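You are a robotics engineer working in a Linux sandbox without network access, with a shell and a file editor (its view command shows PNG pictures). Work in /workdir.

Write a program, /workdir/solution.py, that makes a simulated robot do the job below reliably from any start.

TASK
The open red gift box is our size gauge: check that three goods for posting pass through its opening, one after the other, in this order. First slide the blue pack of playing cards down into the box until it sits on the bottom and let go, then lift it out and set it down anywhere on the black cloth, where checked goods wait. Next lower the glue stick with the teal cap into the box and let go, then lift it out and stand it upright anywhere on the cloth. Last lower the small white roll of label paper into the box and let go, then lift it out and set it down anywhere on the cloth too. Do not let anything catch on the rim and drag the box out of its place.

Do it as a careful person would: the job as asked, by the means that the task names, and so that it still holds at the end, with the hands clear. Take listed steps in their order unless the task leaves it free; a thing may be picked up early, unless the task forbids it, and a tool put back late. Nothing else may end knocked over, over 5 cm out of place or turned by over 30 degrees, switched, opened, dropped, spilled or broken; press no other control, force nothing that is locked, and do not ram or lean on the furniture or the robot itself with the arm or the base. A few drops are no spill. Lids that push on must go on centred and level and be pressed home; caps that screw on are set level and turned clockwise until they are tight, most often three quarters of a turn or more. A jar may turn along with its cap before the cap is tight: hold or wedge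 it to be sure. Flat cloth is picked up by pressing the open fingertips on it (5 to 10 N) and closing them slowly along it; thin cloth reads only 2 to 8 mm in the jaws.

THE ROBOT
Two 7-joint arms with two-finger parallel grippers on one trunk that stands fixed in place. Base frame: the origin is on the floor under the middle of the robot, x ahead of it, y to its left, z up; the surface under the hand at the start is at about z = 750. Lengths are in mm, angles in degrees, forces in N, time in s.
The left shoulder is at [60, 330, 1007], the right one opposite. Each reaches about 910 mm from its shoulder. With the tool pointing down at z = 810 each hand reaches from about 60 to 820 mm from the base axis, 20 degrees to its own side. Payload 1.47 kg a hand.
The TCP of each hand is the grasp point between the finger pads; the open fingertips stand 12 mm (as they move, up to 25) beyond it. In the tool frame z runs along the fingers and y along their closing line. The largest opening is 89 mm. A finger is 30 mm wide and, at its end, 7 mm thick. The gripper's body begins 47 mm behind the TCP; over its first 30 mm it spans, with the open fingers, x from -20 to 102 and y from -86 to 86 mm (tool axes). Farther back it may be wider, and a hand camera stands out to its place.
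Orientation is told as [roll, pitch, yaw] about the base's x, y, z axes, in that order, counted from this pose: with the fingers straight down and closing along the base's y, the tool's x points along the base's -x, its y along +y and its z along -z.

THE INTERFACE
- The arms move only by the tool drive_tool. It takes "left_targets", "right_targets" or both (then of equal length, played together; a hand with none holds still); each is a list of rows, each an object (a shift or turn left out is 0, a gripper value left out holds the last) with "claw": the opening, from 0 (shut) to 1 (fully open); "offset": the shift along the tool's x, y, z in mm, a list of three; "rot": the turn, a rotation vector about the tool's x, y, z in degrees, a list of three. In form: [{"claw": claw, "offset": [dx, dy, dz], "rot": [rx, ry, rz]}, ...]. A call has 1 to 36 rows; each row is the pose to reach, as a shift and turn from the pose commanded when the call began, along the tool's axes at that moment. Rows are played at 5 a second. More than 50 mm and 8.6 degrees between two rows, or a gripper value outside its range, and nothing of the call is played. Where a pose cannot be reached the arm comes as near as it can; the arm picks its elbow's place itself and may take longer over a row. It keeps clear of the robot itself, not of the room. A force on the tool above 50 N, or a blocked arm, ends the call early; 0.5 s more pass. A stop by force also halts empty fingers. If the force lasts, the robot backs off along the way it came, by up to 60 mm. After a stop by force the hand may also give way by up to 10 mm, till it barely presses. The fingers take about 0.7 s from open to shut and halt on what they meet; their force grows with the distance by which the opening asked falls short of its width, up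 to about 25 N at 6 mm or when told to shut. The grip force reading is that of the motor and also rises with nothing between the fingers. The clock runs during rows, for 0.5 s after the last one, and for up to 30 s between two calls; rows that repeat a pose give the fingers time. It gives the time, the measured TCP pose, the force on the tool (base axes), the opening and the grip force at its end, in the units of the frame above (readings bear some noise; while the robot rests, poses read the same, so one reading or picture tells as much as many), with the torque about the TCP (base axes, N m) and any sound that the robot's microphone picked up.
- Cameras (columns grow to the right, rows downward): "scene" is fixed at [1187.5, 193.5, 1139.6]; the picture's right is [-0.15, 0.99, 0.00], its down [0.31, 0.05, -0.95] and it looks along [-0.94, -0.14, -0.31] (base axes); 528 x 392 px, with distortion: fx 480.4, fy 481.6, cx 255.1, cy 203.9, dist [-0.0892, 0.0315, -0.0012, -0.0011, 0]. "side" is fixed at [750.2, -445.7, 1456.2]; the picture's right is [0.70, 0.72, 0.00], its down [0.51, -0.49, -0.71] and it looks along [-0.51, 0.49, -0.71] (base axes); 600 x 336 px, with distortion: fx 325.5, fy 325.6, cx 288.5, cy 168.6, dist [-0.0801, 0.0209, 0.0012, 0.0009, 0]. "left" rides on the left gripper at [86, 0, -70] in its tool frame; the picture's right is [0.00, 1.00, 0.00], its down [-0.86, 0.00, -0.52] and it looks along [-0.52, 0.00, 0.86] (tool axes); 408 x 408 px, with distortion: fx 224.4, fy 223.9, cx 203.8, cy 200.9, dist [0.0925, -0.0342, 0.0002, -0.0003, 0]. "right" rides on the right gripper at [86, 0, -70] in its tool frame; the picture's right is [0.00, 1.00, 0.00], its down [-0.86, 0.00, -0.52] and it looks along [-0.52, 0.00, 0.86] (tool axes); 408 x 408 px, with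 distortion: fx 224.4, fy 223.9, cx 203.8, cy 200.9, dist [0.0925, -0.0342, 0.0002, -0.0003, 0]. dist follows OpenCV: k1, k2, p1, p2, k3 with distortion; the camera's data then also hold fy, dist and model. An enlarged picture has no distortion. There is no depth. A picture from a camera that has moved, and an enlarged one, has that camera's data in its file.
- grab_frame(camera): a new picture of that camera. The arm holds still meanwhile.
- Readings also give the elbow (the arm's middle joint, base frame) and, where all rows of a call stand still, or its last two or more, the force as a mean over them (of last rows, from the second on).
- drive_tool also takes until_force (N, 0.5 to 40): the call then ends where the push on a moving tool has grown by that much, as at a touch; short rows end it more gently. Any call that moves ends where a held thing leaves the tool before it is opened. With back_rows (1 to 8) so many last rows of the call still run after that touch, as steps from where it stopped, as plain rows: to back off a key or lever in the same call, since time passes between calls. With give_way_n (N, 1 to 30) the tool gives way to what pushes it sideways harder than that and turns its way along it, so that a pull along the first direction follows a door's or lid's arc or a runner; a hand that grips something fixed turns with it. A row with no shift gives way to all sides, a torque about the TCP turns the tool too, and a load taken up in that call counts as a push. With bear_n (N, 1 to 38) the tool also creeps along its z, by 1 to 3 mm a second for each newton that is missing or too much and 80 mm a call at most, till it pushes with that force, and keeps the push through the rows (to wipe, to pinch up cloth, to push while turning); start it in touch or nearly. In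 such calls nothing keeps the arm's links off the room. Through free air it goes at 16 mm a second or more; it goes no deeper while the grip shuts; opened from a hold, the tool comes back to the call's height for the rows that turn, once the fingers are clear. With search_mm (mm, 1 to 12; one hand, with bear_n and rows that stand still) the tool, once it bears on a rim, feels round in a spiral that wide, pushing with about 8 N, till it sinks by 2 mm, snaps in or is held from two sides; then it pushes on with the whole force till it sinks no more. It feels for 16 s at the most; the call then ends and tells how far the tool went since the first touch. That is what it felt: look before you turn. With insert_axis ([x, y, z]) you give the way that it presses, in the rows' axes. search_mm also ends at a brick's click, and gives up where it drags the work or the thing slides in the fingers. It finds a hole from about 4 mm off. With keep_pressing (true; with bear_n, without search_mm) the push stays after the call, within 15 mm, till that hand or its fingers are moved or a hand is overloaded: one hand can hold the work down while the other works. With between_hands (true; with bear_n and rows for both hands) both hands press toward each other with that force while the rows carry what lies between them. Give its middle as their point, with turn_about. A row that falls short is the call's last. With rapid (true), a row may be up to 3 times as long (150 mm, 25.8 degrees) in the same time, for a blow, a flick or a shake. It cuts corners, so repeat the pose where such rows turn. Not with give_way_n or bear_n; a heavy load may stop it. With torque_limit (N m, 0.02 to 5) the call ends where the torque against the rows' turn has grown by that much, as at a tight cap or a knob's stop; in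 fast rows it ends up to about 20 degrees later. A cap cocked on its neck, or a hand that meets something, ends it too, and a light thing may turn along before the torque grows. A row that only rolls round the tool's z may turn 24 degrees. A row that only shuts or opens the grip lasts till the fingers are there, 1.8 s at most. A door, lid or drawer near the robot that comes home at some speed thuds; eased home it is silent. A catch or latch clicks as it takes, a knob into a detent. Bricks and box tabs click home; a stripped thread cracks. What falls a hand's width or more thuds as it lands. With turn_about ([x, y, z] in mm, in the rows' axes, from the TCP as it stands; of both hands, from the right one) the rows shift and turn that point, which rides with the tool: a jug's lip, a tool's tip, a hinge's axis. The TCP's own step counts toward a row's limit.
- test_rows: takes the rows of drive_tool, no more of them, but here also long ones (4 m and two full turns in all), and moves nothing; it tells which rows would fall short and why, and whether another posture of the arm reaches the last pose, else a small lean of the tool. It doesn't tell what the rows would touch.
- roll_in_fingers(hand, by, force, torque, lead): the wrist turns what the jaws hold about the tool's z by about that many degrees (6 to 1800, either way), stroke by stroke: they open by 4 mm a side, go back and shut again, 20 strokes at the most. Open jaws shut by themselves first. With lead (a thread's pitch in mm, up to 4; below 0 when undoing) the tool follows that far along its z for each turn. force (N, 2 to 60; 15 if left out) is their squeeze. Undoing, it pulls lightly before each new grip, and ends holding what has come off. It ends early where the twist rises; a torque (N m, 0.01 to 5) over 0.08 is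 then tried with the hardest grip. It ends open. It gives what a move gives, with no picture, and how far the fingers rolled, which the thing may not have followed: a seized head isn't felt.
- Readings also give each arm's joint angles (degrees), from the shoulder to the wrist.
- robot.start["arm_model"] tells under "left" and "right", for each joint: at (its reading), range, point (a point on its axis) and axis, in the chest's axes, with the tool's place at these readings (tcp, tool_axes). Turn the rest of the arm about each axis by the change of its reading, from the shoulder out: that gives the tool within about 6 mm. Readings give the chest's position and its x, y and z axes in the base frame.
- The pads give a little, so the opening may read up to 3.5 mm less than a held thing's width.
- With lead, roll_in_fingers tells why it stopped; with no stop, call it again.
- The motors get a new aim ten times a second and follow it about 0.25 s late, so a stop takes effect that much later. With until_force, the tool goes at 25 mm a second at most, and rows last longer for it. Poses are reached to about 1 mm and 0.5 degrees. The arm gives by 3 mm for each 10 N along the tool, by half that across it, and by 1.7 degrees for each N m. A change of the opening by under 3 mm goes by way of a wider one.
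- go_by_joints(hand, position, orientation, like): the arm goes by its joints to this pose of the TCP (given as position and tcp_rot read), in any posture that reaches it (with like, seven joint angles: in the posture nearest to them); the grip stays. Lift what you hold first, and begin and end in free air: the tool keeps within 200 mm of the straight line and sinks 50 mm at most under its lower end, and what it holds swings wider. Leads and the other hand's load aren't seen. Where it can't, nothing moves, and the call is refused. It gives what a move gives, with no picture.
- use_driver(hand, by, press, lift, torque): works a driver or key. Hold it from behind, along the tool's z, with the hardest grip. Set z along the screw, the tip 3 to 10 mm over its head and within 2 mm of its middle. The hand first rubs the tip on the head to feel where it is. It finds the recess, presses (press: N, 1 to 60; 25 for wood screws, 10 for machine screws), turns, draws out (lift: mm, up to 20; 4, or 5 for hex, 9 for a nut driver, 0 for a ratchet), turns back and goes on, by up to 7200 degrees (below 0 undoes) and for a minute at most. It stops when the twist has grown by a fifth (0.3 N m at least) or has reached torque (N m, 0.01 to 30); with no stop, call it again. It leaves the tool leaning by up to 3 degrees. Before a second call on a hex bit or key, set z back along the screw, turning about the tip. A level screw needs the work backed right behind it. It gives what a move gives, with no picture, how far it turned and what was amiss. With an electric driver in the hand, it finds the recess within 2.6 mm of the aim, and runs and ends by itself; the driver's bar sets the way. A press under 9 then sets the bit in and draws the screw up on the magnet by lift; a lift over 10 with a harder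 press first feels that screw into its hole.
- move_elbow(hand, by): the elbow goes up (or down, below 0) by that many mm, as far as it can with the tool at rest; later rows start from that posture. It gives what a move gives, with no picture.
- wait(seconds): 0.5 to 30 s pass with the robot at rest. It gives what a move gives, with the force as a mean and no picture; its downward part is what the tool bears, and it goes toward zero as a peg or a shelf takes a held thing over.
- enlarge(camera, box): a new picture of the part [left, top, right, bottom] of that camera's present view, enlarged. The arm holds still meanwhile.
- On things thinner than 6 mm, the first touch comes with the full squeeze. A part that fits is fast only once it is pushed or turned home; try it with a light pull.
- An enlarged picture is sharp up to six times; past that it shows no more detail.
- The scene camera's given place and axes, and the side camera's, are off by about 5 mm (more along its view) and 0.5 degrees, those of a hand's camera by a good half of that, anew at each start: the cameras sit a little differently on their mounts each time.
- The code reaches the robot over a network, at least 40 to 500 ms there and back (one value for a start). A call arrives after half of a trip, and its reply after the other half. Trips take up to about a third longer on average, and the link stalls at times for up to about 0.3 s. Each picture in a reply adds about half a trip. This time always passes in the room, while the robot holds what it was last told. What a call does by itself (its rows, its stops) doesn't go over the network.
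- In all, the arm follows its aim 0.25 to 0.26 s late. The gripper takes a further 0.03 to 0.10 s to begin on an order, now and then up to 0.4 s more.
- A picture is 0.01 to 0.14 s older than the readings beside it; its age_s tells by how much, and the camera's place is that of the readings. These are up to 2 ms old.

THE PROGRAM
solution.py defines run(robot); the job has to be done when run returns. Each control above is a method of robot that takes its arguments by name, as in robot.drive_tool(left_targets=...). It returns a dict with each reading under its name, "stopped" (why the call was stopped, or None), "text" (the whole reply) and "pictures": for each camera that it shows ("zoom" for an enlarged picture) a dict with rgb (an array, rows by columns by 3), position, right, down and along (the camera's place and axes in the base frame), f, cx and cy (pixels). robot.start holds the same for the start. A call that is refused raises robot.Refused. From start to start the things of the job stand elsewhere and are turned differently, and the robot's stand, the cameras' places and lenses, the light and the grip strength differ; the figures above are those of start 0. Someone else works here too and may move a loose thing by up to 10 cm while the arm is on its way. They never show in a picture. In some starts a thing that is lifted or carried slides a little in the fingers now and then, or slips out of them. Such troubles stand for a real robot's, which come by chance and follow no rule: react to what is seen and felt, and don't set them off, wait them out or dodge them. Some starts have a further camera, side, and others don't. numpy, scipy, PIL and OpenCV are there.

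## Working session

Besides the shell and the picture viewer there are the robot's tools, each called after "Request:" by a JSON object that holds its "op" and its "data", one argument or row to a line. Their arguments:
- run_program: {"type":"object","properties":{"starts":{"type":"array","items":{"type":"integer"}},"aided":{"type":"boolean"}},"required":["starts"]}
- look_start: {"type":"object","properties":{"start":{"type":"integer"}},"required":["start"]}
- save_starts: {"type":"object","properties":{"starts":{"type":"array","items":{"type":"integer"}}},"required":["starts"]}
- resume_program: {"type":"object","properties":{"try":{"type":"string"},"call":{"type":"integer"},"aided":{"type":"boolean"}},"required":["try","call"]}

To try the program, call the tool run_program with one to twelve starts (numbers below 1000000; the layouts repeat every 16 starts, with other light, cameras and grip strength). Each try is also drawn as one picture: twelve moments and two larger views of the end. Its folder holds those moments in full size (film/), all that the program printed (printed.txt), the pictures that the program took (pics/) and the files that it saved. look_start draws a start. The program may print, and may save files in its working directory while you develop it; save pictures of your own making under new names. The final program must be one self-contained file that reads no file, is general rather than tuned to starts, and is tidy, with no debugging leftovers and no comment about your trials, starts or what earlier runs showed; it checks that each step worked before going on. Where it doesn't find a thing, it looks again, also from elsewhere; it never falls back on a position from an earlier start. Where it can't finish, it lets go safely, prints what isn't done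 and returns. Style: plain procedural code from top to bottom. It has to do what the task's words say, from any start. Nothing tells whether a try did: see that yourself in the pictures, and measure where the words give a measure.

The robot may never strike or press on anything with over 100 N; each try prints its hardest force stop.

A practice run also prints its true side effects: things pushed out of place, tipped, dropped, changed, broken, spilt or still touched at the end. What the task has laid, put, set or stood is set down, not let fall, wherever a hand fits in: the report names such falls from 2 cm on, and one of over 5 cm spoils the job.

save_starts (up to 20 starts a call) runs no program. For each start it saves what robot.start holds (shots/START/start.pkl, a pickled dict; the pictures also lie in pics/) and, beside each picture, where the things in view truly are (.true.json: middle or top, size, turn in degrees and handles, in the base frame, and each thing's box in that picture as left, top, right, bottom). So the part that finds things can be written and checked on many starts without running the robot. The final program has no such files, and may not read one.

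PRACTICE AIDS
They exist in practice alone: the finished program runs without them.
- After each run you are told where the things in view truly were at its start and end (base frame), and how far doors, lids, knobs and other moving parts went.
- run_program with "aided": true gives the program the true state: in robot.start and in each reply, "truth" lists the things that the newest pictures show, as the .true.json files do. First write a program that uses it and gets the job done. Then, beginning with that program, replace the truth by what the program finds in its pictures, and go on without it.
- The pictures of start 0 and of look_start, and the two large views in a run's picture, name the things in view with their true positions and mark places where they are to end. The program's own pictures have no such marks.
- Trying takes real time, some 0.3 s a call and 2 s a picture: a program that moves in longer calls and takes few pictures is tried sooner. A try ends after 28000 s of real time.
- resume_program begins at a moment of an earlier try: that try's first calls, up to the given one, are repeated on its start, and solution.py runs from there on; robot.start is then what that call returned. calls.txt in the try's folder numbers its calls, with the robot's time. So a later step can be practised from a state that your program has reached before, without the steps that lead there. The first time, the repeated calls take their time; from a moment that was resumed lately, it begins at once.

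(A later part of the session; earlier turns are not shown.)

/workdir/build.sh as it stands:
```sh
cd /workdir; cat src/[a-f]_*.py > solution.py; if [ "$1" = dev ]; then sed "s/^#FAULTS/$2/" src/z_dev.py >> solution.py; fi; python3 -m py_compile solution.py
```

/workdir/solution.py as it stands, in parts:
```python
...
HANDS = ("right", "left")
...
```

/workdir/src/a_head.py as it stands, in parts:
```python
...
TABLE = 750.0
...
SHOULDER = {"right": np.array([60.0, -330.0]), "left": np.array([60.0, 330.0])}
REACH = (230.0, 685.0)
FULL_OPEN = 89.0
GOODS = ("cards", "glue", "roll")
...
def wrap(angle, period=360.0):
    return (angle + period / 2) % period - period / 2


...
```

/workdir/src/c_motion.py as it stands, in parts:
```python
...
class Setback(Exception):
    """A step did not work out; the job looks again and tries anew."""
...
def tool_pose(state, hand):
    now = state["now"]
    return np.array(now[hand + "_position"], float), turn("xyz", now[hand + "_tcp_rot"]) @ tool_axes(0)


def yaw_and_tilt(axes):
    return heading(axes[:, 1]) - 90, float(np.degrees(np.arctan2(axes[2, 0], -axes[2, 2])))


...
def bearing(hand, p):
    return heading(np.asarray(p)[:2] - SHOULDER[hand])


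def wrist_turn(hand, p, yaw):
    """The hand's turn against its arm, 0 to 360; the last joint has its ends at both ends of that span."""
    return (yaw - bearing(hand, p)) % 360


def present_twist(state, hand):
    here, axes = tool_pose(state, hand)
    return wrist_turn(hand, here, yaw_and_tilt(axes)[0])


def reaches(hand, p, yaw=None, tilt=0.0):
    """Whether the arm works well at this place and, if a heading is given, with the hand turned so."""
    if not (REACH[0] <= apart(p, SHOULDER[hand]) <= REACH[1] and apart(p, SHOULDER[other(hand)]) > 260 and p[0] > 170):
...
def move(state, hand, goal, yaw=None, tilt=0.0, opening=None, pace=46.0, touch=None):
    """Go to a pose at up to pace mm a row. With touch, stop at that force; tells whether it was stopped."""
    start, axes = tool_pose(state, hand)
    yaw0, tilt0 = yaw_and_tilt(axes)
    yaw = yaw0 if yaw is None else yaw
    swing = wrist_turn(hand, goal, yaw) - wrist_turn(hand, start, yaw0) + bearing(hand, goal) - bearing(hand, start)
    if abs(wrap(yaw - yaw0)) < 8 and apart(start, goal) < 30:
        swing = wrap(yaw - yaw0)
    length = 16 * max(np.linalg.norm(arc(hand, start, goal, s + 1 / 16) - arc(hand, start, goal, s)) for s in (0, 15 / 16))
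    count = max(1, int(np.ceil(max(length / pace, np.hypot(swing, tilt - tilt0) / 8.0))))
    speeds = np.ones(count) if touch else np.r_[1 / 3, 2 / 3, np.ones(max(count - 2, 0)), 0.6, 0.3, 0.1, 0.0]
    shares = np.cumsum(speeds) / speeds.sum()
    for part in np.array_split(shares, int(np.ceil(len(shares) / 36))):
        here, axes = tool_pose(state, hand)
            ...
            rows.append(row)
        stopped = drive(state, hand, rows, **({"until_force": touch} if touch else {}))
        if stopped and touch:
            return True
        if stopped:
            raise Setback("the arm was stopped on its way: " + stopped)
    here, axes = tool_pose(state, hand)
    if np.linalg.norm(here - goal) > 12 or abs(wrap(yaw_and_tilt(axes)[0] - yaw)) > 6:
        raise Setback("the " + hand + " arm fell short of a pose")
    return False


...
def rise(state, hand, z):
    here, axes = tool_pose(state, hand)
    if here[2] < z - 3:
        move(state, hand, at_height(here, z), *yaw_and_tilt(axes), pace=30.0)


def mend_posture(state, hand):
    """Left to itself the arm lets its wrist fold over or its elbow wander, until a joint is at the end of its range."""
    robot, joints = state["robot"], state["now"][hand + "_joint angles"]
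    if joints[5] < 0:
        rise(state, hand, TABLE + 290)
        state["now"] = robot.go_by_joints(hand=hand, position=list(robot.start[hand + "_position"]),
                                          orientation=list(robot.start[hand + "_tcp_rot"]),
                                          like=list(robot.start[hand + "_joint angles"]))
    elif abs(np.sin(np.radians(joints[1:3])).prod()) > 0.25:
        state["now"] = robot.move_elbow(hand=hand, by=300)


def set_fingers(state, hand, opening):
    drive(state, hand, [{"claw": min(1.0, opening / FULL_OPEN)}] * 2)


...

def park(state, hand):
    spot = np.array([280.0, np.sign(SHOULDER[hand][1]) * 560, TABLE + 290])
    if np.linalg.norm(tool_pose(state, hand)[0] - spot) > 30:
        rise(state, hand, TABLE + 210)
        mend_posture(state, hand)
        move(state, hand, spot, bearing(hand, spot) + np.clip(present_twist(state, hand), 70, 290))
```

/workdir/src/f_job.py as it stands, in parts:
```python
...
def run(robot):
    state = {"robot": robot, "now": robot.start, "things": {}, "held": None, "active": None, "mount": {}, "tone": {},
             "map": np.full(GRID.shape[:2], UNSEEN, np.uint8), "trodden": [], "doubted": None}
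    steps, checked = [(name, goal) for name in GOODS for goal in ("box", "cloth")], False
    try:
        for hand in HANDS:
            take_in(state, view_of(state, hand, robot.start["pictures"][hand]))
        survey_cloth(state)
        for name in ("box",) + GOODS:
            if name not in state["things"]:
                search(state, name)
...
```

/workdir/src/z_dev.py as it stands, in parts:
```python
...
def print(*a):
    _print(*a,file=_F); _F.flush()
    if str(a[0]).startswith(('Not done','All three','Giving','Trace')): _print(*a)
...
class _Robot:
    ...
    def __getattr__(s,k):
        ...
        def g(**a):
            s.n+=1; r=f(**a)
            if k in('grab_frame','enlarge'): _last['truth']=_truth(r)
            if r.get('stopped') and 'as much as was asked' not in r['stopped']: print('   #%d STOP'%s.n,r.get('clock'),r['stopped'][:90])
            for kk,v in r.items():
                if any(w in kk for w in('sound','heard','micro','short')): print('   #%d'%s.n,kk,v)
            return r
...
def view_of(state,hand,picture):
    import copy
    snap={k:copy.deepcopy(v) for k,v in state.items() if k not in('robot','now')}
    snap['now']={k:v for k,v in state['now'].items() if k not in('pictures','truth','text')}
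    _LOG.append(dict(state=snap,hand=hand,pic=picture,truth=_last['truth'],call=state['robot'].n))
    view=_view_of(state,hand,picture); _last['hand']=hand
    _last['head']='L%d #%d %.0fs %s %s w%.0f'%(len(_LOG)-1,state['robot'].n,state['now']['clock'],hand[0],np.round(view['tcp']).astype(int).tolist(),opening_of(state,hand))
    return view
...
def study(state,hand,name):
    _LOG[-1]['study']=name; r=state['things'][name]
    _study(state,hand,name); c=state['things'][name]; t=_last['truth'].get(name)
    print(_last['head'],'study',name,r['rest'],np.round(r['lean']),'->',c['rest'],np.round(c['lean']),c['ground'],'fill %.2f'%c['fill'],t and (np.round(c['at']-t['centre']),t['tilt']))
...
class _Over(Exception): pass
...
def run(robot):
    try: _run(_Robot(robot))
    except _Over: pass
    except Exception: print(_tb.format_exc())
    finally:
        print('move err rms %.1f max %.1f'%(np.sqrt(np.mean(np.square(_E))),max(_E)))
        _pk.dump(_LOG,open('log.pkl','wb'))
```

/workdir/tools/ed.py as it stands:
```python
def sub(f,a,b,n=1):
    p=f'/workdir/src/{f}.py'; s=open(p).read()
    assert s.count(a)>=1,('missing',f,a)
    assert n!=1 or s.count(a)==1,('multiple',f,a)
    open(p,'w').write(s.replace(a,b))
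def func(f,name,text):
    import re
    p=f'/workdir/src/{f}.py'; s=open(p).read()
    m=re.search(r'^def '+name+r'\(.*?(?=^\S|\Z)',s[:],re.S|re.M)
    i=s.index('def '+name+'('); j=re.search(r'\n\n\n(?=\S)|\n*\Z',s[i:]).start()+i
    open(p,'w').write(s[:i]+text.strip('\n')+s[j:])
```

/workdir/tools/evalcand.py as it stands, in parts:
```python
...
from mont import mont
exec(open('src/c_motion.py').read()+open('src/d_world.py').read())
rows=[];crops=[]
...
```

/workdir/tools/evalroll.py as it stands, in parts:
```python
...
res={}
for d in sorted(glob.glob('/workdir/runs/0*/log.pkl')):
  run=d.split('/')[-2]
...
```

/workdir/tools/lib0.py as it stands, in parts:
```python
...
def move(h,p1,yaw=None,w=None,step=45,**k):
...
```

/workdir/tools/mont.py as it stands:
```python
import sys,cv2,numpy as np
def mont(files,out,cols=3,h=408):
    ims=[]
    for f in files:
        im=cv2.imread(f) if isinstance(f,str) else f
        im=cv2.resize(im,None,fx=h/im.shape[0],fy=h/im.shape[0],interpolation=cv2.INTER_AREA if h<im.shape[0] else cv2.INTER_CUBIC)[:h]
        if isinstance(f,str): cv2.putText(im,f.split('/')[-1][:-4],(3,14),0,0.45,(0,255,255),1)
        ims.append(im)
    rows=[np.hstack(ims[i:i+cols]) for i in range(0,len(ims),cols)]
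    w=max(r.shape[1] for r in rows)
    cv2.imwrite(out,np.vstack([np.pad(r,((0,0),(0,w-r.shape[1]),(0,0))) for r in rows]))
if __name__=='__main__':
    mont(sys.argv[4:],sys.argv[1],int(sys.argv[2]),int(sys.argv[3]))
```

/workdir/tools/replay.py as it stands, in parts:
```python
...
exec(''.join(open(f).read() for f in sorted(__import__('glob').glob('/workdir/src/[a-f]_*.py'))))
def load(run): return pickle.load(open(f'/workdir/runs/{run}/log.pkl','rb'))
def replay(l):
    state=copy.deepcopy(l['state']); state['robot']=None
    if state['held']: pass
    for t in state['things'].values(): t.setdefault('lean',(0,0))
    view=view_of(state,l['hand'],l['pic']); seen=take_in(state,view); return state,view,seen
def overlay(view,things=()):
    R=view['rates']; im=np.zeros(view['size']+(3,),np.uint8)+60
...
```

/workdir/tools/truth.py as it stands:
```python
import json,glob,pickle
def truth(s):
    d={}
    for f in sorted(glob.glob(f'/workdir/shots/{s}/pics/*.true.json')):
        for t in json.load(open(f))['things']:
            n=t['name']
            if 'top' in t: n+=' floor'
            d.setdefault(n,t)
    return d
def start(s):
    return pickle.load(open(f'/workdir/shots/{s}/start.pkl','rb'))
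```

Request:
{"op": "run_program", "data": {
  "starts": [16,17,18,19,20,21]
}}

```text
start 16: the program ran to its end; ended at 260 s after 132 calls; force stops 0; side effects: none; picture: runs/017_start16/film.png
truly, at the start (base frame, mm): pack of cards middle [464.0, -29.0, 759.0], turned -4.0 degrees; gift box top [444.0, 118.0, 754.0], turned 100.0 degrees; work cloth middle [667.0, -89.0, 751.0]; glue stick middle [325.0, -118.0, 798.0], turned 27.0 degrees; gift box middle [444.0, 118.0, 771.0], turned 100.0 degrees; thermal label roll middle [357.0, 321.0, 766.0], turned -59.0 degrees; checked sticker pack middle [706.0, 240.0, 777.0], turned -135.0 degrees; star sticker book middle [715.0, 239.0, 775.0], turned -135.0 degrees; rosebud sticker pack middle [715.0, 253.0, 777.0], turned -135.0 degrees; posy sticker pack middle [718.0, 246.0, 778.0], turned -135.0 degrees; tulip sticker pack middle [716.0, 258.0, 776.0], turned -135.0 degrees; pebble sticker pack middle [727.0, 203.0, 783.0], turned -135.0 degrees; night sticker pack middle [714.0, 265.0, 771.0], turned -135.0 degrees; lilac sticker pack middle [711.0, 268.0, 769.0], turned -135.0 degrees; pond sticker pack middle [711.0, 270.0, 769.0], turned -135.0 degrees; bunny sticker pack middle [733.0, 234.0, 784.0], turned -135.0 degrees
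truly, at the end (base frame, mm): pack of cards middle [610.0, -195.0, 761.0], turned 59.0 degrees; gift box top [444.0, 118.0, 754.0], turned 100.0 degrees; work cloth middle [667.0, -89.0, 751.0]; glue stick middle [621.0, -55.0, 800.0], turned 49.0 degrees; gift box middle [444.0, 118.0, 771.0], turned 100.0 degrees; thermal label roll middle [615.0, 41.0, 767.0], turned -72.0 degrees; pen case lid middle [761.0, 4.0, 772.0], turned to -0.0 degrees (shut 0.0, open 115.0); pen case middle [761.0, 4.0, 757.0], turned -90.0 degrees; eraser middle [839.0, 20.0, 756.0], turned -72.0 degrees; mini glue bottle middle [828.0, 67.0, 761.0], turned -156.0 degrees; mini memo pad middle [862.0, 22.0, 755.0], turned -72.0 degrees; open-fronted desk box middle [919.0, -37.0, 782.0], turned -91.0 degrees; memo block middle [825.0, 91.0, 752.0], turned -164.0 degrees; rosy sticker pack middle [738.0, 189.0, 789.0], turned -135.0 degrees; memo flag pack middle [791.0, 126.0, 751.0], turned -161.0 degrees; landscape sticker pack middle [742.0, 196.0, 788.0], turned -135.0 degrees
truly, parts that move: pen case lid turns from 0 (shut) to 115 (open) degrees: -0 at the start, -0 to -0 on the way, -0 at the end; resin lamp drawer slides from 0 (shut) to 105 (open) mm: 0 at the start, 0 to 0 on the way, 0 at the end
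All three goods have passed through the box and wait on the cloth.

start 17: the program ran to its end; ended at 261 s after 140 calls; force stops 0; side effects: none; picture: runs/017_start17/film.png
truly, at the start (base frame, mm): pack of cards middle [382.0, -39.0, 759.0], turned 54.0 degrees; gift box top [308.0, 127.0, 754.0], turned -155.0 degrees; work cloth middle [667.0, -139.0, 751.0]; glue stick middle [296.0, -52.0, 798.0], turned -104.0 degrees; gift box middle [308.0, 127.0, 771.0], turned -155.0 degrees; thermal label roll middle [357.0, 442.0, 766.0], turned 122.0 degrees; checked sticker pack middle [706.0, 190.0, 777.0], turned -135.0 degrees; rosebud sticker pack middle [715.0, 203.0, 777.0], turned -135.0 degrees; pond sticker pack middle [711.0, 220.0, 769.0], turned -135.0 degrees; lilac sticker pack middle [711.0, 218.0, 769.0], turned -135.0 degrees; tulip sticker pack middle [716.0, 208.0, 776.0], turned -135.0 degrees; night sticker pack middle [714.0, 215.0, 771.0], turned -135.0 degrees
truly, at the end (base frame, mm): pack of cards middle [610.0, -250.0, 761.0], turned -37.0 degrees; gift box top [308.0, 127.0, 754.0], turned -155.0 degrees; work cloth middle [667.0, -139.0, 751.0]; glue stick middle [620.0, -17.0, 800.0], turned -82.0 degrees; gift box middle [308.0, 127.0, 771.0], turned -155.0 degrees; thermal label roll middle [601.0, -91.0, 767.0], turned -83.0 degrees; pen case lid middle [761.0, -46.0, 772.0], turned to -0.0 degrees (shut 0.0, open 115.0); pen case middle [761.0, -46.0, 757.0], turned -90.0 degrees; eraser middle [839.0, -30.0, 756.0], turned -72.0 degrees; mini glue bottle middle [828.0, 17.0, 761.0], turned -156.0 degrees; open-fronted desk box middle [919.0, -87.0, 782.0], turned -91.0 degrees; memo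 block middle [825.0, 41.0, 752.0], turned -164.0 degrees; wide cloud washi tape middle [912.0, 12.0, 829.0], turned -72.0 degrees; memo flag pack middle [791.0, 76.0, 751.0], turned -161.0 degrees; rosy sticker pack middle [738.0, 139.0, 789.0], turned -135.0 degrees; narrow dotted washi tape middle [841.0, 99.0, 813.0], turned -59.0 degrees
truly, parts that move: pen case lid turns from 0 (shut) to 115 (open) degrees: -0 at the start, -0 to -0 on the way, -0 at the end; resin lamp drawer slides from 0 (shut) to 105 (open) mm: 0 at the start, 0 to 0 on the way, 0 at the end
All three goods have passed through the box and wait on the cloth.

start 18: the program ran to its end; ended at 302 s after 138 calls; force stops 0; side effects: none; picture: runs/017_start18/film.png
truly, at the start (base frame, mm): pack of cards middle [406.0, -133.0, 759.0], turned 105.0 degrees; gift box top [449.0, 61.0, 754.0], turned -166.0 degrees; work cloth middle [717.0, -139.0, 751.0]; glue stick middle [459.0, -382.0, 798.0], turned -49.0 degrees; gift box middle [449.0, 61.0, 771.0], turned -166.0 degrees; thermal label roll middle [541.0, 271.0, 766.0], turned -33.0 degrees; checked sticker pack middle [756.0, 190.0, 777.0], turned -135.0 degrees; rosebud sticker pack middle [765.0, 203.0, 777.0], turned -135.0 degrees; star sticker book middle [764.0, 189.0, 775.0], turned -135.0 degrees; posy sticker pack middle [768.0, 196.0, 778.0], turned -135.0 degrees; tulip sticker pack middle [766.0, 208.0, 776.0], turned -135.0 degrees; lilac sticker pack middle [761.0, 218.0, 769.0], turned -135.0 degrees; pond sticker pack middle [761.0, 220.0, 769.0], turned -135.0 degrees; night sticker pack middle [764.0, 215.0, 771.0], turned -135.0 degrees; sprig sticker pack middle [770.0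, 203.0, 776.0], turned -135.0 degrees; pebble sticker pack middle [777.0, 153.0, 783.0], turned -135.0 degrees
truly, at the end (base frame, mm): pack of cards middle [661.0, -250.0, 761.0], turned 143.0 degrees; gift box top [449.0, 61.0, 754.0], turned -166.0 degrees; work cloth middle [717.0, -139.0, 751.0]; glue stick middle [666.0, -108.0, 800.0], turned -31.0 degrees; gift box middle [449.0, 61.0, 771.0], turned -166.0 degrees; thermal label roll middle [630.0, 16.0, 767.0], turned -14.0 degrees; pen case lid middle [811.0, -46.0, 772.0], turned to -0.0 degrees (shut 0.0, open 115.0); pen case middle [811.0, -46.0, 757.0], turned -90.0 degrees; rosy sticker pack middle [788.0, 139.0, 789.0], turned -135.0 degrees; landscape sticker pack middle [792.0, 146.0, 788.0], turned -135.0 degrees; pebble sticker pack middle [777.0, 153.0, 783.0], turned -135.0 degrees; vine sticker pack middle [821.0, 147.0, 785.0], turned -135.0 degrees; memo flag pack middle [841.0, 76.0, 751.0], turned -161.0 degrees; mini glue bottle middle [878.0, 17.0, 761.0], turned -156.0 degrees; eraser middle [889.0, -30.0, 756.0], turned -72.0 degrees; toadstool sticker book middle [776.0, 177.0, 776.0], turned -135.0 degrees
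truly, parts that move: pen case lid turns from 0 (shut) to 115 (open) degrees: -0 at the start, -0 to -0 on the way, -0 at the end; resin lamp switch slides from 0 (shut) to 12 (open) mm: 0 at the start, 0 to 0 on the way, 0 at the end; resin lamp drawer slides from 0 (shut) to 105 (open) mm: 0 at the start, 0 to 0 on the way, 0 at the end
All three goods have passed through the box and wait on the cloth.

start 19: the program ran to its end; ended at 268 s after 147 calls; force stops 0; side effects: none; picture: runs/017_start19/film.png
truly, at the start (base frame, mm): pack of cards middle [386.0, -247.0, 759.0], turned -136.0 degrees; gift box top [412.0, 39.0, 754.0], turned 10.0 degrees; work cloth middle [717.0, -189.0, 751.0]; glue stick middle [354.0, -152.0, 798.0], turned 124.0 degrees; gift box middle [412.0, 39.0, 771.0], turned 10.0 degrees; thermal label roll middle [407.0, 441.0, 766.0], turned -99.0 degrees; checked sticker pack middle [756.0, 140.0, 777.0], turned -135.0 degrees; rosebud sticker pack middle [765.0, 153.0, 777.0], turned -135.0 degrees; pond sticker pack middle [761.0, 170.0, 769.0], turned -135.0 degrees; tulip sticker pack middle [766.0, 158.0, 776.0], turned -135.0 degrees; lilac sticker pack middle [761.0, 168.0, 769.0], turned -135.0 degrees; night sticker pack middle [764.0, 165.0, 771.0], turned -135.0 degrees; star sticker book middle [764.0, 139.0, 775.0], turned -135.0 degrees; posy sticker pack middle [768.0, 146.0, 778.0], turned -135.0 degrees; bunny sticker pack middle [783.0, 134.0, 784.0], turned -135.0 degrees; pebble sticker pack middle [777.0, 103.0, 783.0], turned -135.0 degrees
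truly, at the end (base frame, mm): pack of cards middle [659.0, -306.0, 761.0], turned 137.0 degrees; gift box top [412.0, 39.0, 754.0], turned 10.0 degrees; work cloth middle [717.0, -189.0, 751.0]; glue stick middle [663.0, -167.0, 800.0], turned 117.0 degrees; gift box middle [412.0, 39.0, 771.0], turned 10.0 degrees; thermal label roll middle [630.0, -34.0, 767.0], turned -78.0 degrees; pen case lid middle [811.0, -96.0, 772.0], turned to -0.0 degrees (shut 0.0, open 115.0); pen case middle [811.0, -96.0, 757.0], turned -90.0 degrees; eraser middle [889.0, -80.0, 756.0], turned -72.0 degrees; mini memo pad middle [912.0, -78.0, 755.0], turned -72.0 degrees; mini glue bottle middle [878.0, -33.0, 761.0], turned -156.0 degrees; open-fronted desk box middle [969.0, -137.0, 782.0], turned -91.0 degrees; memo block middle [875.0, -9.0, 752.0], turned -164.0 degrees; wide cloud washi tape middle [962.0, -38.0, 829.0], turned -72.0 degrees; memo flag pack middle [841.0, 26.0, 751.0], turned -161.0 degrees; rosy sticker pack middle [788.0, 89.0, 789.0], turned -135.0 degrees
truly, parts that move: pen case lid turns from 0 (shut) to 115 (open) degrees: -0 at the start, -0 to -0 on the way, -0 at the end; resin lamp switch slides from 0 (shut) to 12 (open) mm: 0 at the start, 0 to 0 on the way, 0 at the end; resin lamp drawer slides from 0 (shut) to 105 (open) mm: 0 at the start, 0 to 0 on the way, 0 at the end
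All three goods have passed through the box and wait on the cloth.

start 20: the program ran to its end; ended at 351 s after 175 calls; force stops 0; side effects: none; picture: runs/017_start20/film.png
truly, at the start (base frame, mm): pack of cards middle [400.0, 2.0, 759.0], turned -107.0 degrees; gift box top [459.0, 142.0, 754.0], turned 71.0 degrees; work cloth middle [667.0, -189.0, 751.0]; glue stick middle [378.0, -498.0, 798.0], turned 27.0 degrees; gift box middle [459.0, 142.0, 771.0], turned 71.0 degrees; thermal label roll middle [289.0, 136.0, 766.0], turned -66.0 degrees; checked sticker pack middle [706.0, 140.0, 777.0], turned -135.0 degrees; rosebud sticker pack middle [715.0, 153.0, 777.0], turned -135.0 degrees; star sticker book middle [714.0, 139.0, 775.0], turned -135.0 degrees; posy sticker pack middle [718.0, 146.0, 778.0], turned -135.0 degrees; tulip sticker pack middle [716.0, 158.0, 776.0], turned -135.0 degrees; night sticker pack middle [714.0, 165.0, 771.0], turned -135.0 degrees; lilac sticker pack middle [711.0, 168.0, 769.0], turned -135.0 degrees; pond sticker pack middle [711.0, 170.0, 769.0], turned -135.0 degrees; sprig sticker pack middle [720.0, 153.0, 776.0], turned -135.0 degrees; pebble sticker pack middle [727.0, 103.0, 783.0], turned -135.0 degrees
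truly, at the end (base frame, mm): pack of cards middle [610.0, -294.0, 761.0], turned -161.0 degrees; gift box top [459.0, 142.0, 754.0], turned 71.0 degrees; work cloth middle [667.0, -189.0, 751.0]; glue stick middle [618.0, -147.0, 800.0], turned 54.0 degrees; gift box middle [459.0, 142.0, 771.0], turned 71.0 degrees; thermal label roll middle [570.0, -31.0, 767.0], turned -110.0 degrees; pen case lid middle [761.0, -96.0, 772.0], turned to -0.0 degrees (shut 0.0, open 115.0); pen case middle [761.0, -96.0, 757.0], turned -90.0 degrees; rosy sticker pack middle [738.0, 89.0, 789.0], turned -135.0 degrees; landscape sticker pack middle [742.0, 96.0, 788.0], turned -135.0 degrees; pebble sticker pack middle [727.0, 103.0, 783.0], turned -135.0 degrees; bunny sticker book middle [754.0, 99.0, 779.0], turned -135.0 degrees; vine sticker pack middle [771.0, 97.0, 785.0], turned -135.0 degrees; bear sticker book middle [739.0, 114.0, 777.0], turned -135.0 degrees; memo flag pack middle [791.0, 26.0, 751.0], turned -161.0 degrees; toadstool sticker book middle [726.0, 127.0, 776.0], turned -135.0 degrees
truly, parts that move: pen case lid turns from 0 (shut) to 115 (open) degrees: -0 at the start, -0 to -0 on the way, -0 at the end; resin lamp drawer slides from 0 (shut) to 105 (open) mm: 0 at the start, 0 to 0 on the way, 0 at the end; resin lamp switch slides from 0 (shut) to 12 (open) mm: 0 at the start, 0 to 0 on the way, 0 at the end
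Setback: the label roll is not where it was a moment ago
All three goods have passed through the box and wait on the cloth.

start 21: the program ran to its end; ended at 26 s after 12 calls; force stops 0; side effects: none; picture: runs/017_start21/film.png
truly, at the start (base frame, mm): pack of cards middle [246.0, 16.0, 759.0], turned -77.0 degrees; gift box top [387.0, 194.0, 754.0], turned 168.0 degrees; work cloth middle [617.0, -89.0, 751.0]; glue stick middle [322.0, -80.0, 798.0], turned -70.0 degrees; gift box middle [387.0, 194.0, 771.0], turned 168.0 degrees; thermal label roll middle [297.0, 313.0, 766.0], turned 48.0 degrees; checked sticker pack middle [656.0, 240.0, 777.0], turned -135.0 degrees; pen case lid middle [711.0, 4.0, 772.0], turned to -0.0 degrees (shut 0.0, open 115.0); pond sticker pack middle [661.0, 270.0, 769.0], turned -135.0 degrees; rosebud sticker pack middle [665.0, 253.0, 777.0], turned -135.0 degrees; lilac sticker pack middle [661.0, 268.0, 769.0], turned -135.0 degrees; tulip sticker pack middle [666.0, 258.0, 776.0], turned -135.0 degrees; night sticker pack middle [664.0, 265.0, 771.0], turned -135.0 degrees; posy sticker pack middle [668.0, 246.0, 778.0], turned -135.0 degrees; star sticker book middle [665.0, 239.0, 775.0], turned -135.0 degrees; pen case middle [711.0, 4.0, 757.0], turned -90.0 degrees
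truly, at the end (base frame, mm): pack of cards middle [246.0, 16.0, 759.0], turned -77.0 degrees; gift box top [387.0, 194.0, 754.0], turned 168.0 degrees; work cloth middle [617.0, -89.0, 751.0]; glue stick middle [322.0, -80.0, 798.0], turned -70.0 degrees; gift box middle [387.0, 194.0, 771.0], turned 168.0 degrees; thermal label roll middle [297.0, 313.0, 766.0], turned 48.0 degrees; pebble sticker pack middle [677.0, 203.0, 783.0], turned -135.0 degrees; rosy sticker pack middle [688.0, 189.0, 789.0], turned -135.0 degrees; checked sticker pack middle [656.0, 240.0, 777.0], turned -135.0 degrees; landscape sticker pack middle [692.0, 196.0, 788.0], turned -135.0 degrees; star sticker book middle [665.0, 239.0, 775.0], turned -135.0 degrees; toadstool sticker book middle [676.0, 227.0, 776.0], turned -135.0 degrees; posy sticker pack middle [668.0, 246.0, 778.0], turned -135.0 degrees; rosebud sticker pack middle [665.0, 253.0, 777.0], turned -135.0 degrees; bunny sticker pack middle [683.0, 234.0, 784.0], turned -135.0 degrees; bear sticker book middle [689.0, 214.0, 777.0], turned -135.0 degrees
truly, parts that move: pen case lid turns from 0 (shut) to 115 (open) degrees: -0 at the start, -0 to -0 on the way, -0 at the end
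Setback: the right arm fell short of a pose
Setback: the right arm fell short of a pose
Setback: the right arm fell short of a pose
Setback: the right arm fell short of a pose
Setback: the right arm fell short of a pose
Giving up: the pack of cards could not be brought to the box
Not done: lifting the hands clear; the right arm fell short of a pose
Not done: bringing the pack of cards to the box
Not done: bringing the pack of cards to the cloth
Not done: bringing the glue stick to the box
Not done: bringing the glue stick to the cloth
Not done: bringing the label roll to the box
Not done: bringing the label roll to the cloth
```

```bash
cd /workdir; cat runs/017_start21/calls.txt; ls runs/017_start21 runs/017_start21/pics; sh build.sh dev
```

```text
1 1.9 s move_elbow
2 6.7 s drive_tool
3 9.3 s drive_tool
4 9.8 s grab_frame
5 14.8 s drive_tool
6 15.3 s grab_frame
7 19.0 s drive_tool
8 20.2 s drive_tool
9 21.4 s drive_tool
10 22.7 s drive_tool
11 23.9 s drive_tool
12 25.3 s drive_tool
runs/017_start21:
calls.txt
film
film.png
pics
printed.txt
solution.py

runs/017_start21/pics:
000_left.json
000_left.png
000_right.json
000_right.png
000_scene.json
000_scene.png
000_side.json
000_side.png
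005_right.json
005_right.png
008_right.json
008_right.png
```

View /workdir/runs/017_start21/film.png

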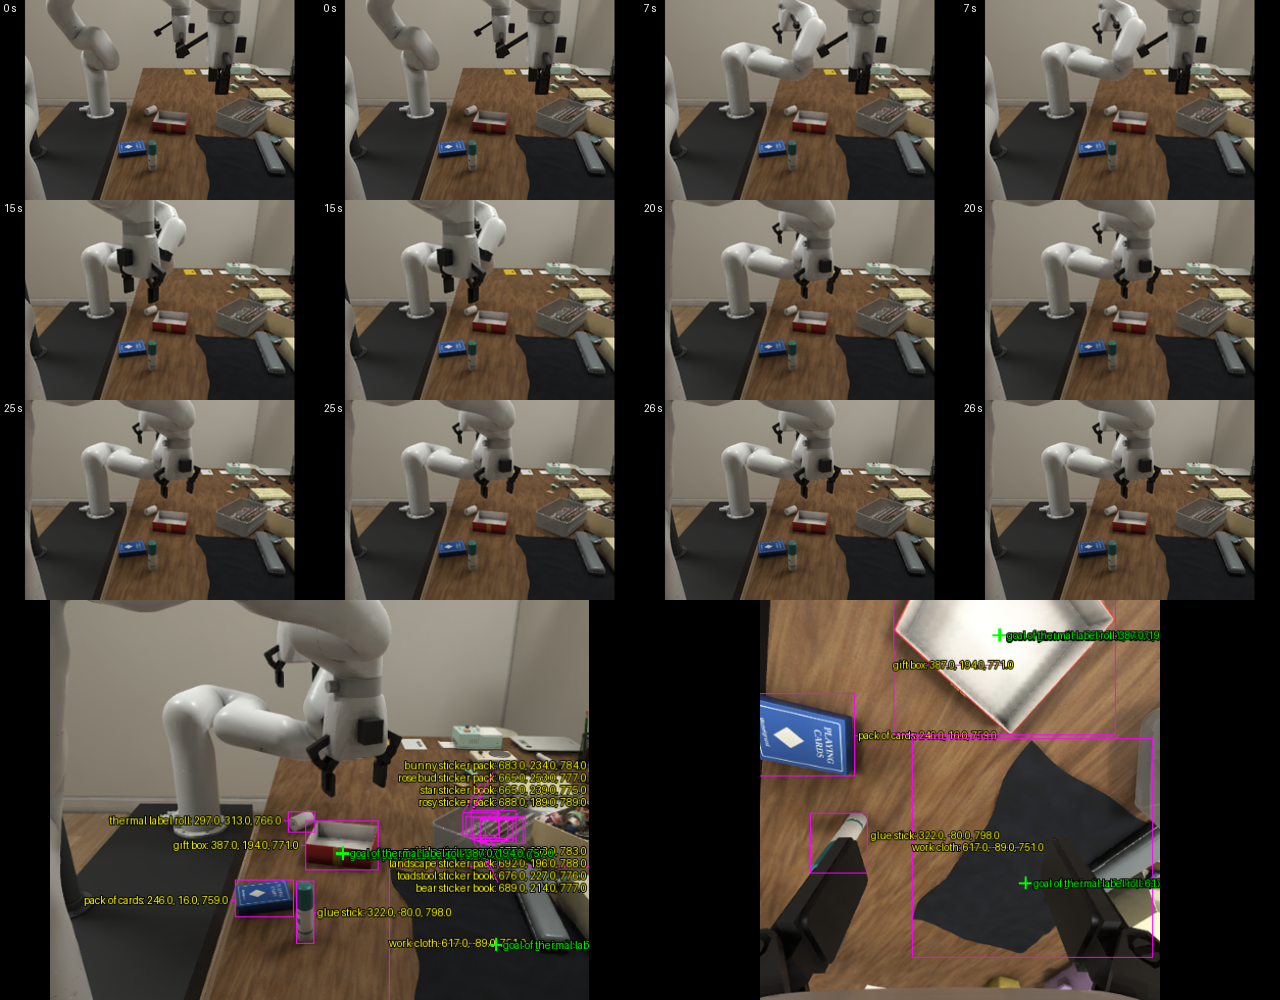

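```bash
cd /workdir; cat >> solution.py <<'E'
_RG=_Robot.__getattr__
def _ga(s,k):
    g=_RG(s,k)
    def h(**a):
        r=g(**a)
        print('#',s.n,k,[(x[0],np.round(r[x+'_position']).astype(int).tolist(),np.round(r[x+'_joint angles']).astype(int).tolist(),np.round(r[x+'_elbow']).astype(int).tolist()) for x in HANDS])
        if s.n in (1,7,8): print(r['text'][:600])
        if s.n>=9: raise _Over()
        return r
    if s.n==0:
        r=s.start; print('#',[(x[0],np.round(r[x+'_position']).astype(int).tolist(),np.round(r[x+'_joint angles']).astype(int).tolist(),np.round(r[x+'_elbow']).astype(int).tolist()) for x in HANDS])
    return h
_Robot.__getattr__=_ga
E
python3 - <<'E'
import pickle,numpy as np
for i in range(16):
    s=pickle.load(open(f'/workdir/shots/{i}/start.pkl','rb'))
    print(i,[(np.round(s[x+'_position']).astype(int).tolist(),np.round(s[x+'_joint angles']).astype(int).tolist()) for x in ('right','left')])
E
```

```text
0 [([376, -109, 1077], [56, -19, -18, 117, -6, 81, -140]), ([406, 223, 1076], [84, -39, -47, 120, -28, 90, -136])]
1 [([434, -162, 1074], [85, -23, -50, 113, -18, 83, -140]), ([382, 261, 1113], [51, -33, -27, 119, -14, 91, -152])]
2 [([361, -152, 1092], [58, -27, -21, 120, -9, 85, -140]), ([432, 166, 1060], [40, -14, -14, 116, -4, 78, -153])]
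3 [([432, -165, 1037], [83, -23, -50, 119, -18, 77, -140]), ([439, 146, 1044], [40, -12, -13, 116, -3, 75, -152])]
4 [([413, -209, 1086], [80, -32, -45, 117, -22, 88, -140]), ([448, 118, 1008], [33, -7, -4, 118, 0, 69, -151])]
5 [([379, -99, 1089], [48, -16, -10, 114, -3, 83, -141]), ([373, 275, 1090], [81, -51, -42, 123, -32, 98, -134])]
6 [([431, -168, 1017], [83, -24, -51, 123, -19, 74, -140]), ([375, 112, 1082], [52, -19, -14, 117, -5, 82, -141])]
7 [([412, -211, 1092], [79, -33, -44, 116, -22, 89, -140]), ([433, 164, 1036], [40, -14, -14, 120, -4, 74, -153])]
8 [([416, -202, 1090], [80, -31, -45, 115, -21, 88, -140]), ([353, 170, 1110], [61, -30, -23, 119, -12, 89, -139])]
9 [([369, -132, 1099], [59, -23, -20, 116, -8, 86, -140]), ([390, 248, 1081], [35, -28, -16, 124, -8, 84, -158])]
10 [([395, -241, 1042], [75, -40, -44, 128, -27, 84, -138]), ([376, 111, 1064], [61, -20, -22, 120, -7, 79, -138])]
11 [([429, -175, 1015], [82, -25, -50, 124, -20, 74, -140]), ([447, 239, 1006], [77, -28, -54, 125, -24, 74, -146])]
12 [([408, -218, 1044], [78, -36, -46, 125, -25, 82, -138]), ([428, 177, 1069], [39, -16, -14, 116, -4, 80, -154])]
13 [([402, -228, 1104], [78, -36, -43, 116, -23, 92, -140]), ([442, 138, 1054], [48, -11, -20, 114, -4, 77, -150])]
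14 [([362, -149, 1113], [60, -26, -22, 116, -9, 88, -139]), ([435, 159, 1048], [40, -14, -14, 117, -3, 76, -153])]
15 [([388, -50, 1095], [37, -9, 3, 106, 0, 83, -140]), ([352, 301, 1102], [57, -45, -31, 125, -22, 95, -148])]
```

Request:
{"op": "run_program", "data": {
  "starts": [21],
  "aided": true
}}

```text
start 21: the program ran to its end; ended at 10 s after 4 calls; force stops 0; side effects: none; picture: runs/018_start21/film.png
truly, at the start (base frame, mm): pack of cards middle [246.0, 16.0, 759.0], turned -77.0 degrees; gift box top [387.0, 194.0, 754.0], turned 168.0 degrees; work cloth middle [617.0, -89.0, 751.0]; glue stick middle [322.0, -80.0, 798.0], turned -70.0 degrees; gift box middle [387.0, 194.0, 771.0], turned 168.0 degrees; thermal label roll middle [297.0, 313.0, 766.0], turned 48.0 degrees; checked sticker pack middle [656.0, 240.0, 777.0], turned -135.0 degrees; pen case lid middle [711.0, 4.0, 772.0], turned to -0.0 degrees (shut 0.0, open 115.0); pond sticker pack middle [661.0, 270.0, 769.0], turned -135.0 degrees; rosebud sticker pack middle [665.0, 253.0, 777.0], turned -135.0 degrees; lilac sticker pack middle [661.0, 268.0, 769.0], turned -135.0 degrees; tulip sticker pack middle [666.0, 258.0, 776.0], turned -135.0 degrees; night sticker pack middle [664.0, 265.0, 771.0], turned -135.0 degrees; posy sticker pack middle [668.0, 246.0, 778.0], turned -135.0 degrees; star sticker book middle [665.0, 239.0, 775.0], turned -135.0 degrees; pen case middle [711.0, 4.0, 757.0], turned -90.0 degrees
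truly, at the end (base frame, mm): pack of cards middle [246.0, 16.0, 759.0], turned -77.0 degrees; gift box top [387.0, 194.0, 754.0], turned 168.0 degrees; work cloth middle [617.0, -89.0, 751.0]; glue stick middle [322.0, -80.0, 798.0], turned -70.0 degrees; gift box middle [387.0, 194.0, 771.0], turned 168.0 degrees; thermal label roll middle [297.0, 313.0, 766.0], turned 48.0 degrees; pen case lid middle [711.0, 4.0, 772.0], turned to -0.0 degrees (shut 0.0, open 115.0); pen case middle [711.0, 4.0, 757.0], turned -90.0 degrees; eraser middle [789.0, 20.0, 756.0], turned -72.0 degrees; open-fronted desk box middle [869.0, -37.0, 782.0], turned -91.0 degrees; mini memo pad middle [813.0, 22.0, 755.0], turned -72.0 degrees; mini glue bottle middle [778.0, 67.0, 761.0], turned -156.0 degrees; wide cloud washi tape middle [862.0, 62.0, 829.0], turned -72.0 degrees; memo block middle [775.0, 91.0, 752.0], turned -164.0 degrees; memo flag pack middle [741.0, 126.0, 751.0], turned -161.0 degrees; narrow dotted washi tape middle [791.0, 149.0, 813.0], turned -59.0 degrees
truly, parts that move: pen case lid turns from 0 (shut) to 115 (open) degrees: -0 at the start, -0 to -0 on the way, -0 at the end
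Traceback (most recent call last):
  File "solution.py", line 1387, in run
    try: _run(_Robot(robot))
         ~~~~^^^^^^^^^^^^^^^
  File "solution.py", line 1246, in run
    survey_cloth(state)
    ~~~~~~~~~~~~^^^^^^^
  File "solution.py", line 805, in survey_cloth
    return look_from_above(state, hand, middle - [70, 0], bearing(hand, middle) + twist, 270.0)
  File "solution.py", line 742, in look_from_above
    return look(state, hand)
  File "solution.py", line 689, in look
    return take_in(state, fresh_view(state, hand))
                          ~~~~~~~~~~^^^^^^^^^^^^^
  File "solution.py", line 656, in fresh_view
    return view_of(state, hand, state["robot"].grab_frame(camera=hand)["pictures"][hand])
                                ~~~~~~~~~~~~~~~~~~~~~~~~~^^^^^^^^^^^^^
  File "solution.py", line 1398, in h
    print('#',s.n,k,[(x[0],np.round(r[x+'_position']).astype(int).tolist(),np.round(r[x+'_joint angles']).astype(int).tolist(),np.round(r[x+'_elbow']).astype(int).tolist()) for x in HANDS])
                                    ~^^^^^^^^^^^^^^^
KeyError: 'right_position'
```

```bash
cd /workdir; cat runs/018_start21/dev.txt | cut -c1-700
```

```text
L0 #0 0s r [493, -92, 1035] w89
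L1 #0 0s l [421, 328, 1026] w89 | box 1,3 -0° | roll 2,3 1°
# [('r', [493, -92, 1035], [14, 3, 15, 102, -1, 75, -150], [119, -302, 1297]), ('l', [421, 328, 1026], [-58, -36, 46, 128, 25, 79, 157], [16, 190, 1268])]
# 1 move_elbow [('r', [493, -92, 1035], [14, 3, 15, 102, -1, 75, -150], [119, -302, 1297]), ('l', [421, 328, 1025], [-30, -26, 26, 129, 11, 74, 170], [-1, 269, 1292])]
clock: 1.9
left_position: [421.0, 328.1, 1025.4]
left_tcp_rot: [0.0, 0.0, 0.0]
left_wrist_force: [-0.3, -0.4, 0.5]
left_moment: [0.0, 0.0, 0.0]
left_gripper_width: 89.1
left_grip_force: 0.0
left_joint angles: [-30.3, -25.6, 25.5, 129.4, 11.1, 74.3, 169.9]
left_elbow: [-1.4, 269.3, 1292.2]
left hand out of reach, approached as far as the arm can: row 1
right_position: [492.6, -91.6, 1034.8]
right_tcp_rot: [0.0, 0.0, 0.0]
right_wrist_force: [-0.4, 0.1, 0.6]
right_moment: [0.0, 0.0, 0.01]
right_gripper_width: 88.7
right_grip_force: 0.1
right_joint angles: [14.5, 3.0, 14.8, 102.4, -0.8, 74.8, -150
# 2 drive_tool [('r', [493, -92, 1035], [14, 3, 15, 102, -1, 75, -150], [119, -302, 1297]), ('l', [280, 560, 1040], [-169, -101, 34, 124, 61, 142, 175], [356, 304, 995])]
   #2 move err 0.4 [ 280.  560. 1040.] [-169.0, -100.8, 33.7, 123.8, 61.4, 141.5, 175.3]
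# 3 drive_tool [('r', [590, -132, 1020], [12, 18, 10, 86, -3, 77, -131], [193, -291, 1271]), ('l', [280, 560, 1040], [-169, -101, 34, 124, 61, 142, 175], [356, 304, 995])]
Traceback (most recent call last):
  File "solution.py", line 1387, in run
    try: _run(_Robot(robot))
         ~~~~^^^^^^^^^^^^^^^
  File "solution.py", line 1246, in run
    survey_cloth(state)
    ~~~~~~~~~~~~^^^^^^^
  File "solution.py", line 805, in survey_cloth
    return look_from_above(state, hand, middle - [70, 0], bearing(hand, middle) + twist, 270.0)
  File "solution.py", line 742, in look_from_above
    return look(state, hand)
  File "solution.py", line 689, in look
    return take_in(state, fresh_view(state, hand))
                          ~~~~~~~~~~^^^^^^^^^^^^^
  File "solution.py", line 656, in fresh_view
    return view_of(state, hand, state["robot"].grab_frame(camera=hand)["pictures"][hand])
                                ~~~~~~~~~~~~~~~~~~~~~~~~~^^^^^^^^^^^^^
  File "solution.py", line 1398, in h
    print('#',s.n,k,[(x[0],np.round(r[x+'_position']).astype(int).tolist(),np.round(r[x+'_joint angles']).astype(int).tolist(),np.round(r[x+'_elbow']).astype(int).tolist()) for x in HANDS])
                                    ~^^^^^^^^^^^^^^^
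KeyError: 'right_position'

move err rms 0.4 max 0.5
```

```bash
cd /workdir; python3 - <<'E'
import sys; sys.path.insert(0,'tools')
from ed import *
sub('a_head','''REACH = (230.0, 685.0)
''','''PARKING = {"right": np.array([280.0, -560.0, 1040.0]), "left": np.array([280.0, 560.0, 1040.0])}
PARKED_JOINTS = [-46.0, -25.0, 0.0, 130.0, 0.0, 75.0, 0.0]
REACH = (230.0, 685.0)
''')
func('c_motion','present_twist','''
def present_twist(state, hand):
    """The hand's present turn against its arm. Near the ends of the span, the last joint tells which end it is."""
    here, axes = tool_pose(state, hand)
    by_joint = 180 + np.sign(SHOULDER[hand][1]) * state["now"][hand + "_joint angles"][6]
    return by_joint + wrap(wrist_turn(hand, here, yaw_and_tilt(axes)[0]) - by_joint)
''')
sub('c_motion','wrist_turn(hand, goal, yaw) - wrist_turn(hand, start, yaw0) +','wrist_turn(hand, goal, yaw) - present_twist(state, hand) +')
sub('c_motion','''        raise Setback("the " + hand + " arm fell short of a pose")''','''        state["cramped"].add(hand)
        raise Setback("the " + hand + " arm fell short of a pose")''')
func('c_motion','mend_posture','''
def mend_posture(state, hand):
    """Left to itself an arm lets its elbow wander or its wrist fold over, until a joint is at the end of its range."""
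    robot, joints = state["robot"], state["now"][hand + "_joint angles"]
    if hand in state["cramped"] or joints[5] < 0 or max(abs(joints[0]), abs(joints[2])) > 110:
        rise(state, hand, TABLE + 260)
        state["cramped"].discard(hand)
        try:
            state["now"] = robot.go_by_joints(hand=hand, position=PARKING[hand].tolist(), like=PARKED_JOINTS,
                                              orientation=[0.0, 0.0, wrap(bearing(hand, PARKING[hand]) + 180)])
        except robot.Refused as refusal:
            print("The", hand, "arm keeps its posture:", refusal)
    elif abs(np.sin(np.radians(joints[1:3])).prod()) > 0.25:
        state["now"] = robot.move_elbow(hand=hand, by=300)
''')
func('c_motion','park','''
def park(state, hand):
    spot = PARKING[hand]
    if np.linalg.norm(tool_pose(state, hand)[0] - spot) > 30:
        rise(state, hand, TABLE + 210)
        mend_posture(state, hand)
        move(state, hand, spot, bearing(hand, spot) + np.clip(present_twist(state, hand), 70, 290))
        mend_posture(state, hand)
''')
sub('f_job','"doubted": None}','"doubted": None, "cramped": set()}')
sub('z_dev',"    _LOG[-1]['study']=name; r=","    r=")
sub('z_dev',"np.sqrt(np.mean(np.square(_E))),max(_E)","np.sqrt(np.mean(np.square(_E+[0]))),max(_E+[0])")
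sub('z_dev',"s.n+=1; r=f(**a)\n","s.n+=1; r=f(**a)\n            if k=='go_by_joints': print('   #%d go_by_joints'%s.n,a['hand'],r[a['hand']+'_joint angles'])\n")
# smaller logs: pictures as PNG
sub('z_dev',"pic=picture,","pic=dict(picture,rgb=cv2.imencode('.png',picture['rgb'])[1]),")
sub('z_dev',"        _pk.dump(_LOG,open('log.pkl','wb'))","        import gzip; _pk.dump(_LOG,gzip.open('log.pkl.gz','wb',3))")
s=open('tools/replay.py').read()
s=s.replace("def load(run): return pickle.load(open(f'/workdir/runs/{run}/log.pkl','rb'))","""def load(run):
    import os,gzip
    p=f'/workdir/runs/{run}/log.pkl'
    if os.path.exists(p): return pickle.load(open(p,'rb'))
    L=pickle.load(gzip.open(p+'.gz','rb'))
    for l in L: l['pic']['rgb']=cv2.imdecode(l['pic']['rgb'],1)
    return L""")
open('tools/replay.py','w').write(s)
E
sed -i "s#runs/0\*/log.pkl'#runs/0*/log.pkl*'#" tools/eval*.py; cat tools/evalstart.py
```

```text
import sys; sys.path.insert(0,'/workdir/tools')
from replay import *
from truth import truth,start
from multiprocessing import Pool
N={'cards':'pack of cards','glue':'glue stick','roll':'thermal label roll','box':'gift box'}
def one(s):
    st=start(s); T=truth(s)
    state={"robot":None,"now":st,"things":{},"held":None,"active":None,"mount":{},"tone":{},"map":np.full(GRID.shape[:2],UNSEEN,np.uint8),"trodden":[]}
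    o='%d'%s
    for hand in HANDS:
        view=view_of(state,hand,st['pictures'][hand]); seen=take_in(state,view); o+=' '+hand[0].upper()
        for n in sorted(seen):
            c=state['things'][n]; o+=' %s%s:%.0f(%.2f)'%(n,'' if c['rest']==list(RESTS[n])[0] else '/'+c['rest'],apart(c['at'],T[N[n]]['centre']),c['fill'])
    state['things']={n:resting(n,list(RESTS[n])[0],T[N[n]]['centre'],T[N[n]]['yaw'],TABLE) for n in N}
    o+=' || '+' '.join('%s:%s'%(n,[round(max([g['value'] for g in plan_grips(state,h,state['things'][n])],default=-99)) for h in HANDS]) for n in GOODS)
    return o.replace(', ',',')
with Pool(8) as p: print('\n'.join(p.map(one,range(16))))
```

Request:
{"op": "save_starts", "data": {
  "starts": [100,101,102,103,104,105,106,107,108,109,110,111,112,113,114,115,116,117,118,119]
}}

```text
shots/100: start.pkl, pics/000_scene.true.json, pics/000_right.true.json, pics/000_left.true.json, pics/000_side.true.json
shots/101: start.pkl, pics/000_scene.true.json, pics/000_right.true.json, pics/000_left.true.json, pics/000_side.true.json
shots/102: start.pkl, pics/000_scene.true.json, pics/000_right.true.json, pics/000_left.true.json, pics/000_side.true.json
shots/103: start.pkl, pics/000_scene.true.json, pics/000_right.true.json, pics/000_left.true.json, pics/000_side.true.json
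shots/104: start.pkl, pics/000_scene.true.json, pics/000_right.true.json, pics/000_left.true.json, pics/000_side.true.json
shots/105: start.pkl, pics/000_scene.true.json, pics/000_right.true.json, pics/000_left.true.json, pics/000_side.true.json
shots/106: start.pkl, pics/000_scene.true.json, pics/000_right.true.json, pics/000_left.true.json, pics/000_side.true.json
shots/107: start.pkl, pics/000_scene.true.json, pics/000_right.true.json, pics/000_left.true.json, pics/000_side.true.json
shots/108: start.pkl, pics/000_scene.true.json, pics/000_right.true.json, pics/000_left.true.json, pics/000_side.true.json
shots/109: start.pkl, pics/000_scene.true.json, pics/000_right.true.json, pics/000_left.true.json, pics/000_side.true.json
shots/110: start.pkl, pics/000_scene.true.json, pics/000_right.true.json, pics/000_left.true.json, pics/000_side.true.json
shots/111: start.pkl, pics/000_scene.true.json, pics/000_right.true.json, pics/000_left.true.json, pics/000_side.true.json
shots/112: start.pkl, pics/000_scene.true.json, pics/000_right.true.json, pics/000_left.true.json, pics/000_side.true.json
shots/113: start.pkl, pics/000_scene.true.json, pics/000_right.true.json, pics/000_left.true.json, pics/000_side.true.json
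shots/114: start.pkl, pics/000_scene.true.json, pics/000_right.true.json, pics/000_left.true.json, pics/000_side.true.json
shots/115: start.pkl, pics/000_scene.true.json, pics/000_right.true.json, pics/000_left.true.json, pics/000_side.true.json
shots/116: start.pkl, pics/000_scene.true.json, pics/000_right.true.json, pics/000_left.true.json, pics/000_side.true.json
shots/117: start.pkl, pics/000_scene.true.json, pics/000_right.true.json, pics/000_left.true.json, pics/000_side.true.json
shots/118: start.pkl, pics/000_scene.true.json, pics/000_right.true.json, pics/000_left.true.json, pics/000_side.true.json
shots/119: start.pkl, pics/000_scene.true.json, pics/000_right.true.json, pics/000_left.true.json, pics/000_side.true.json
```

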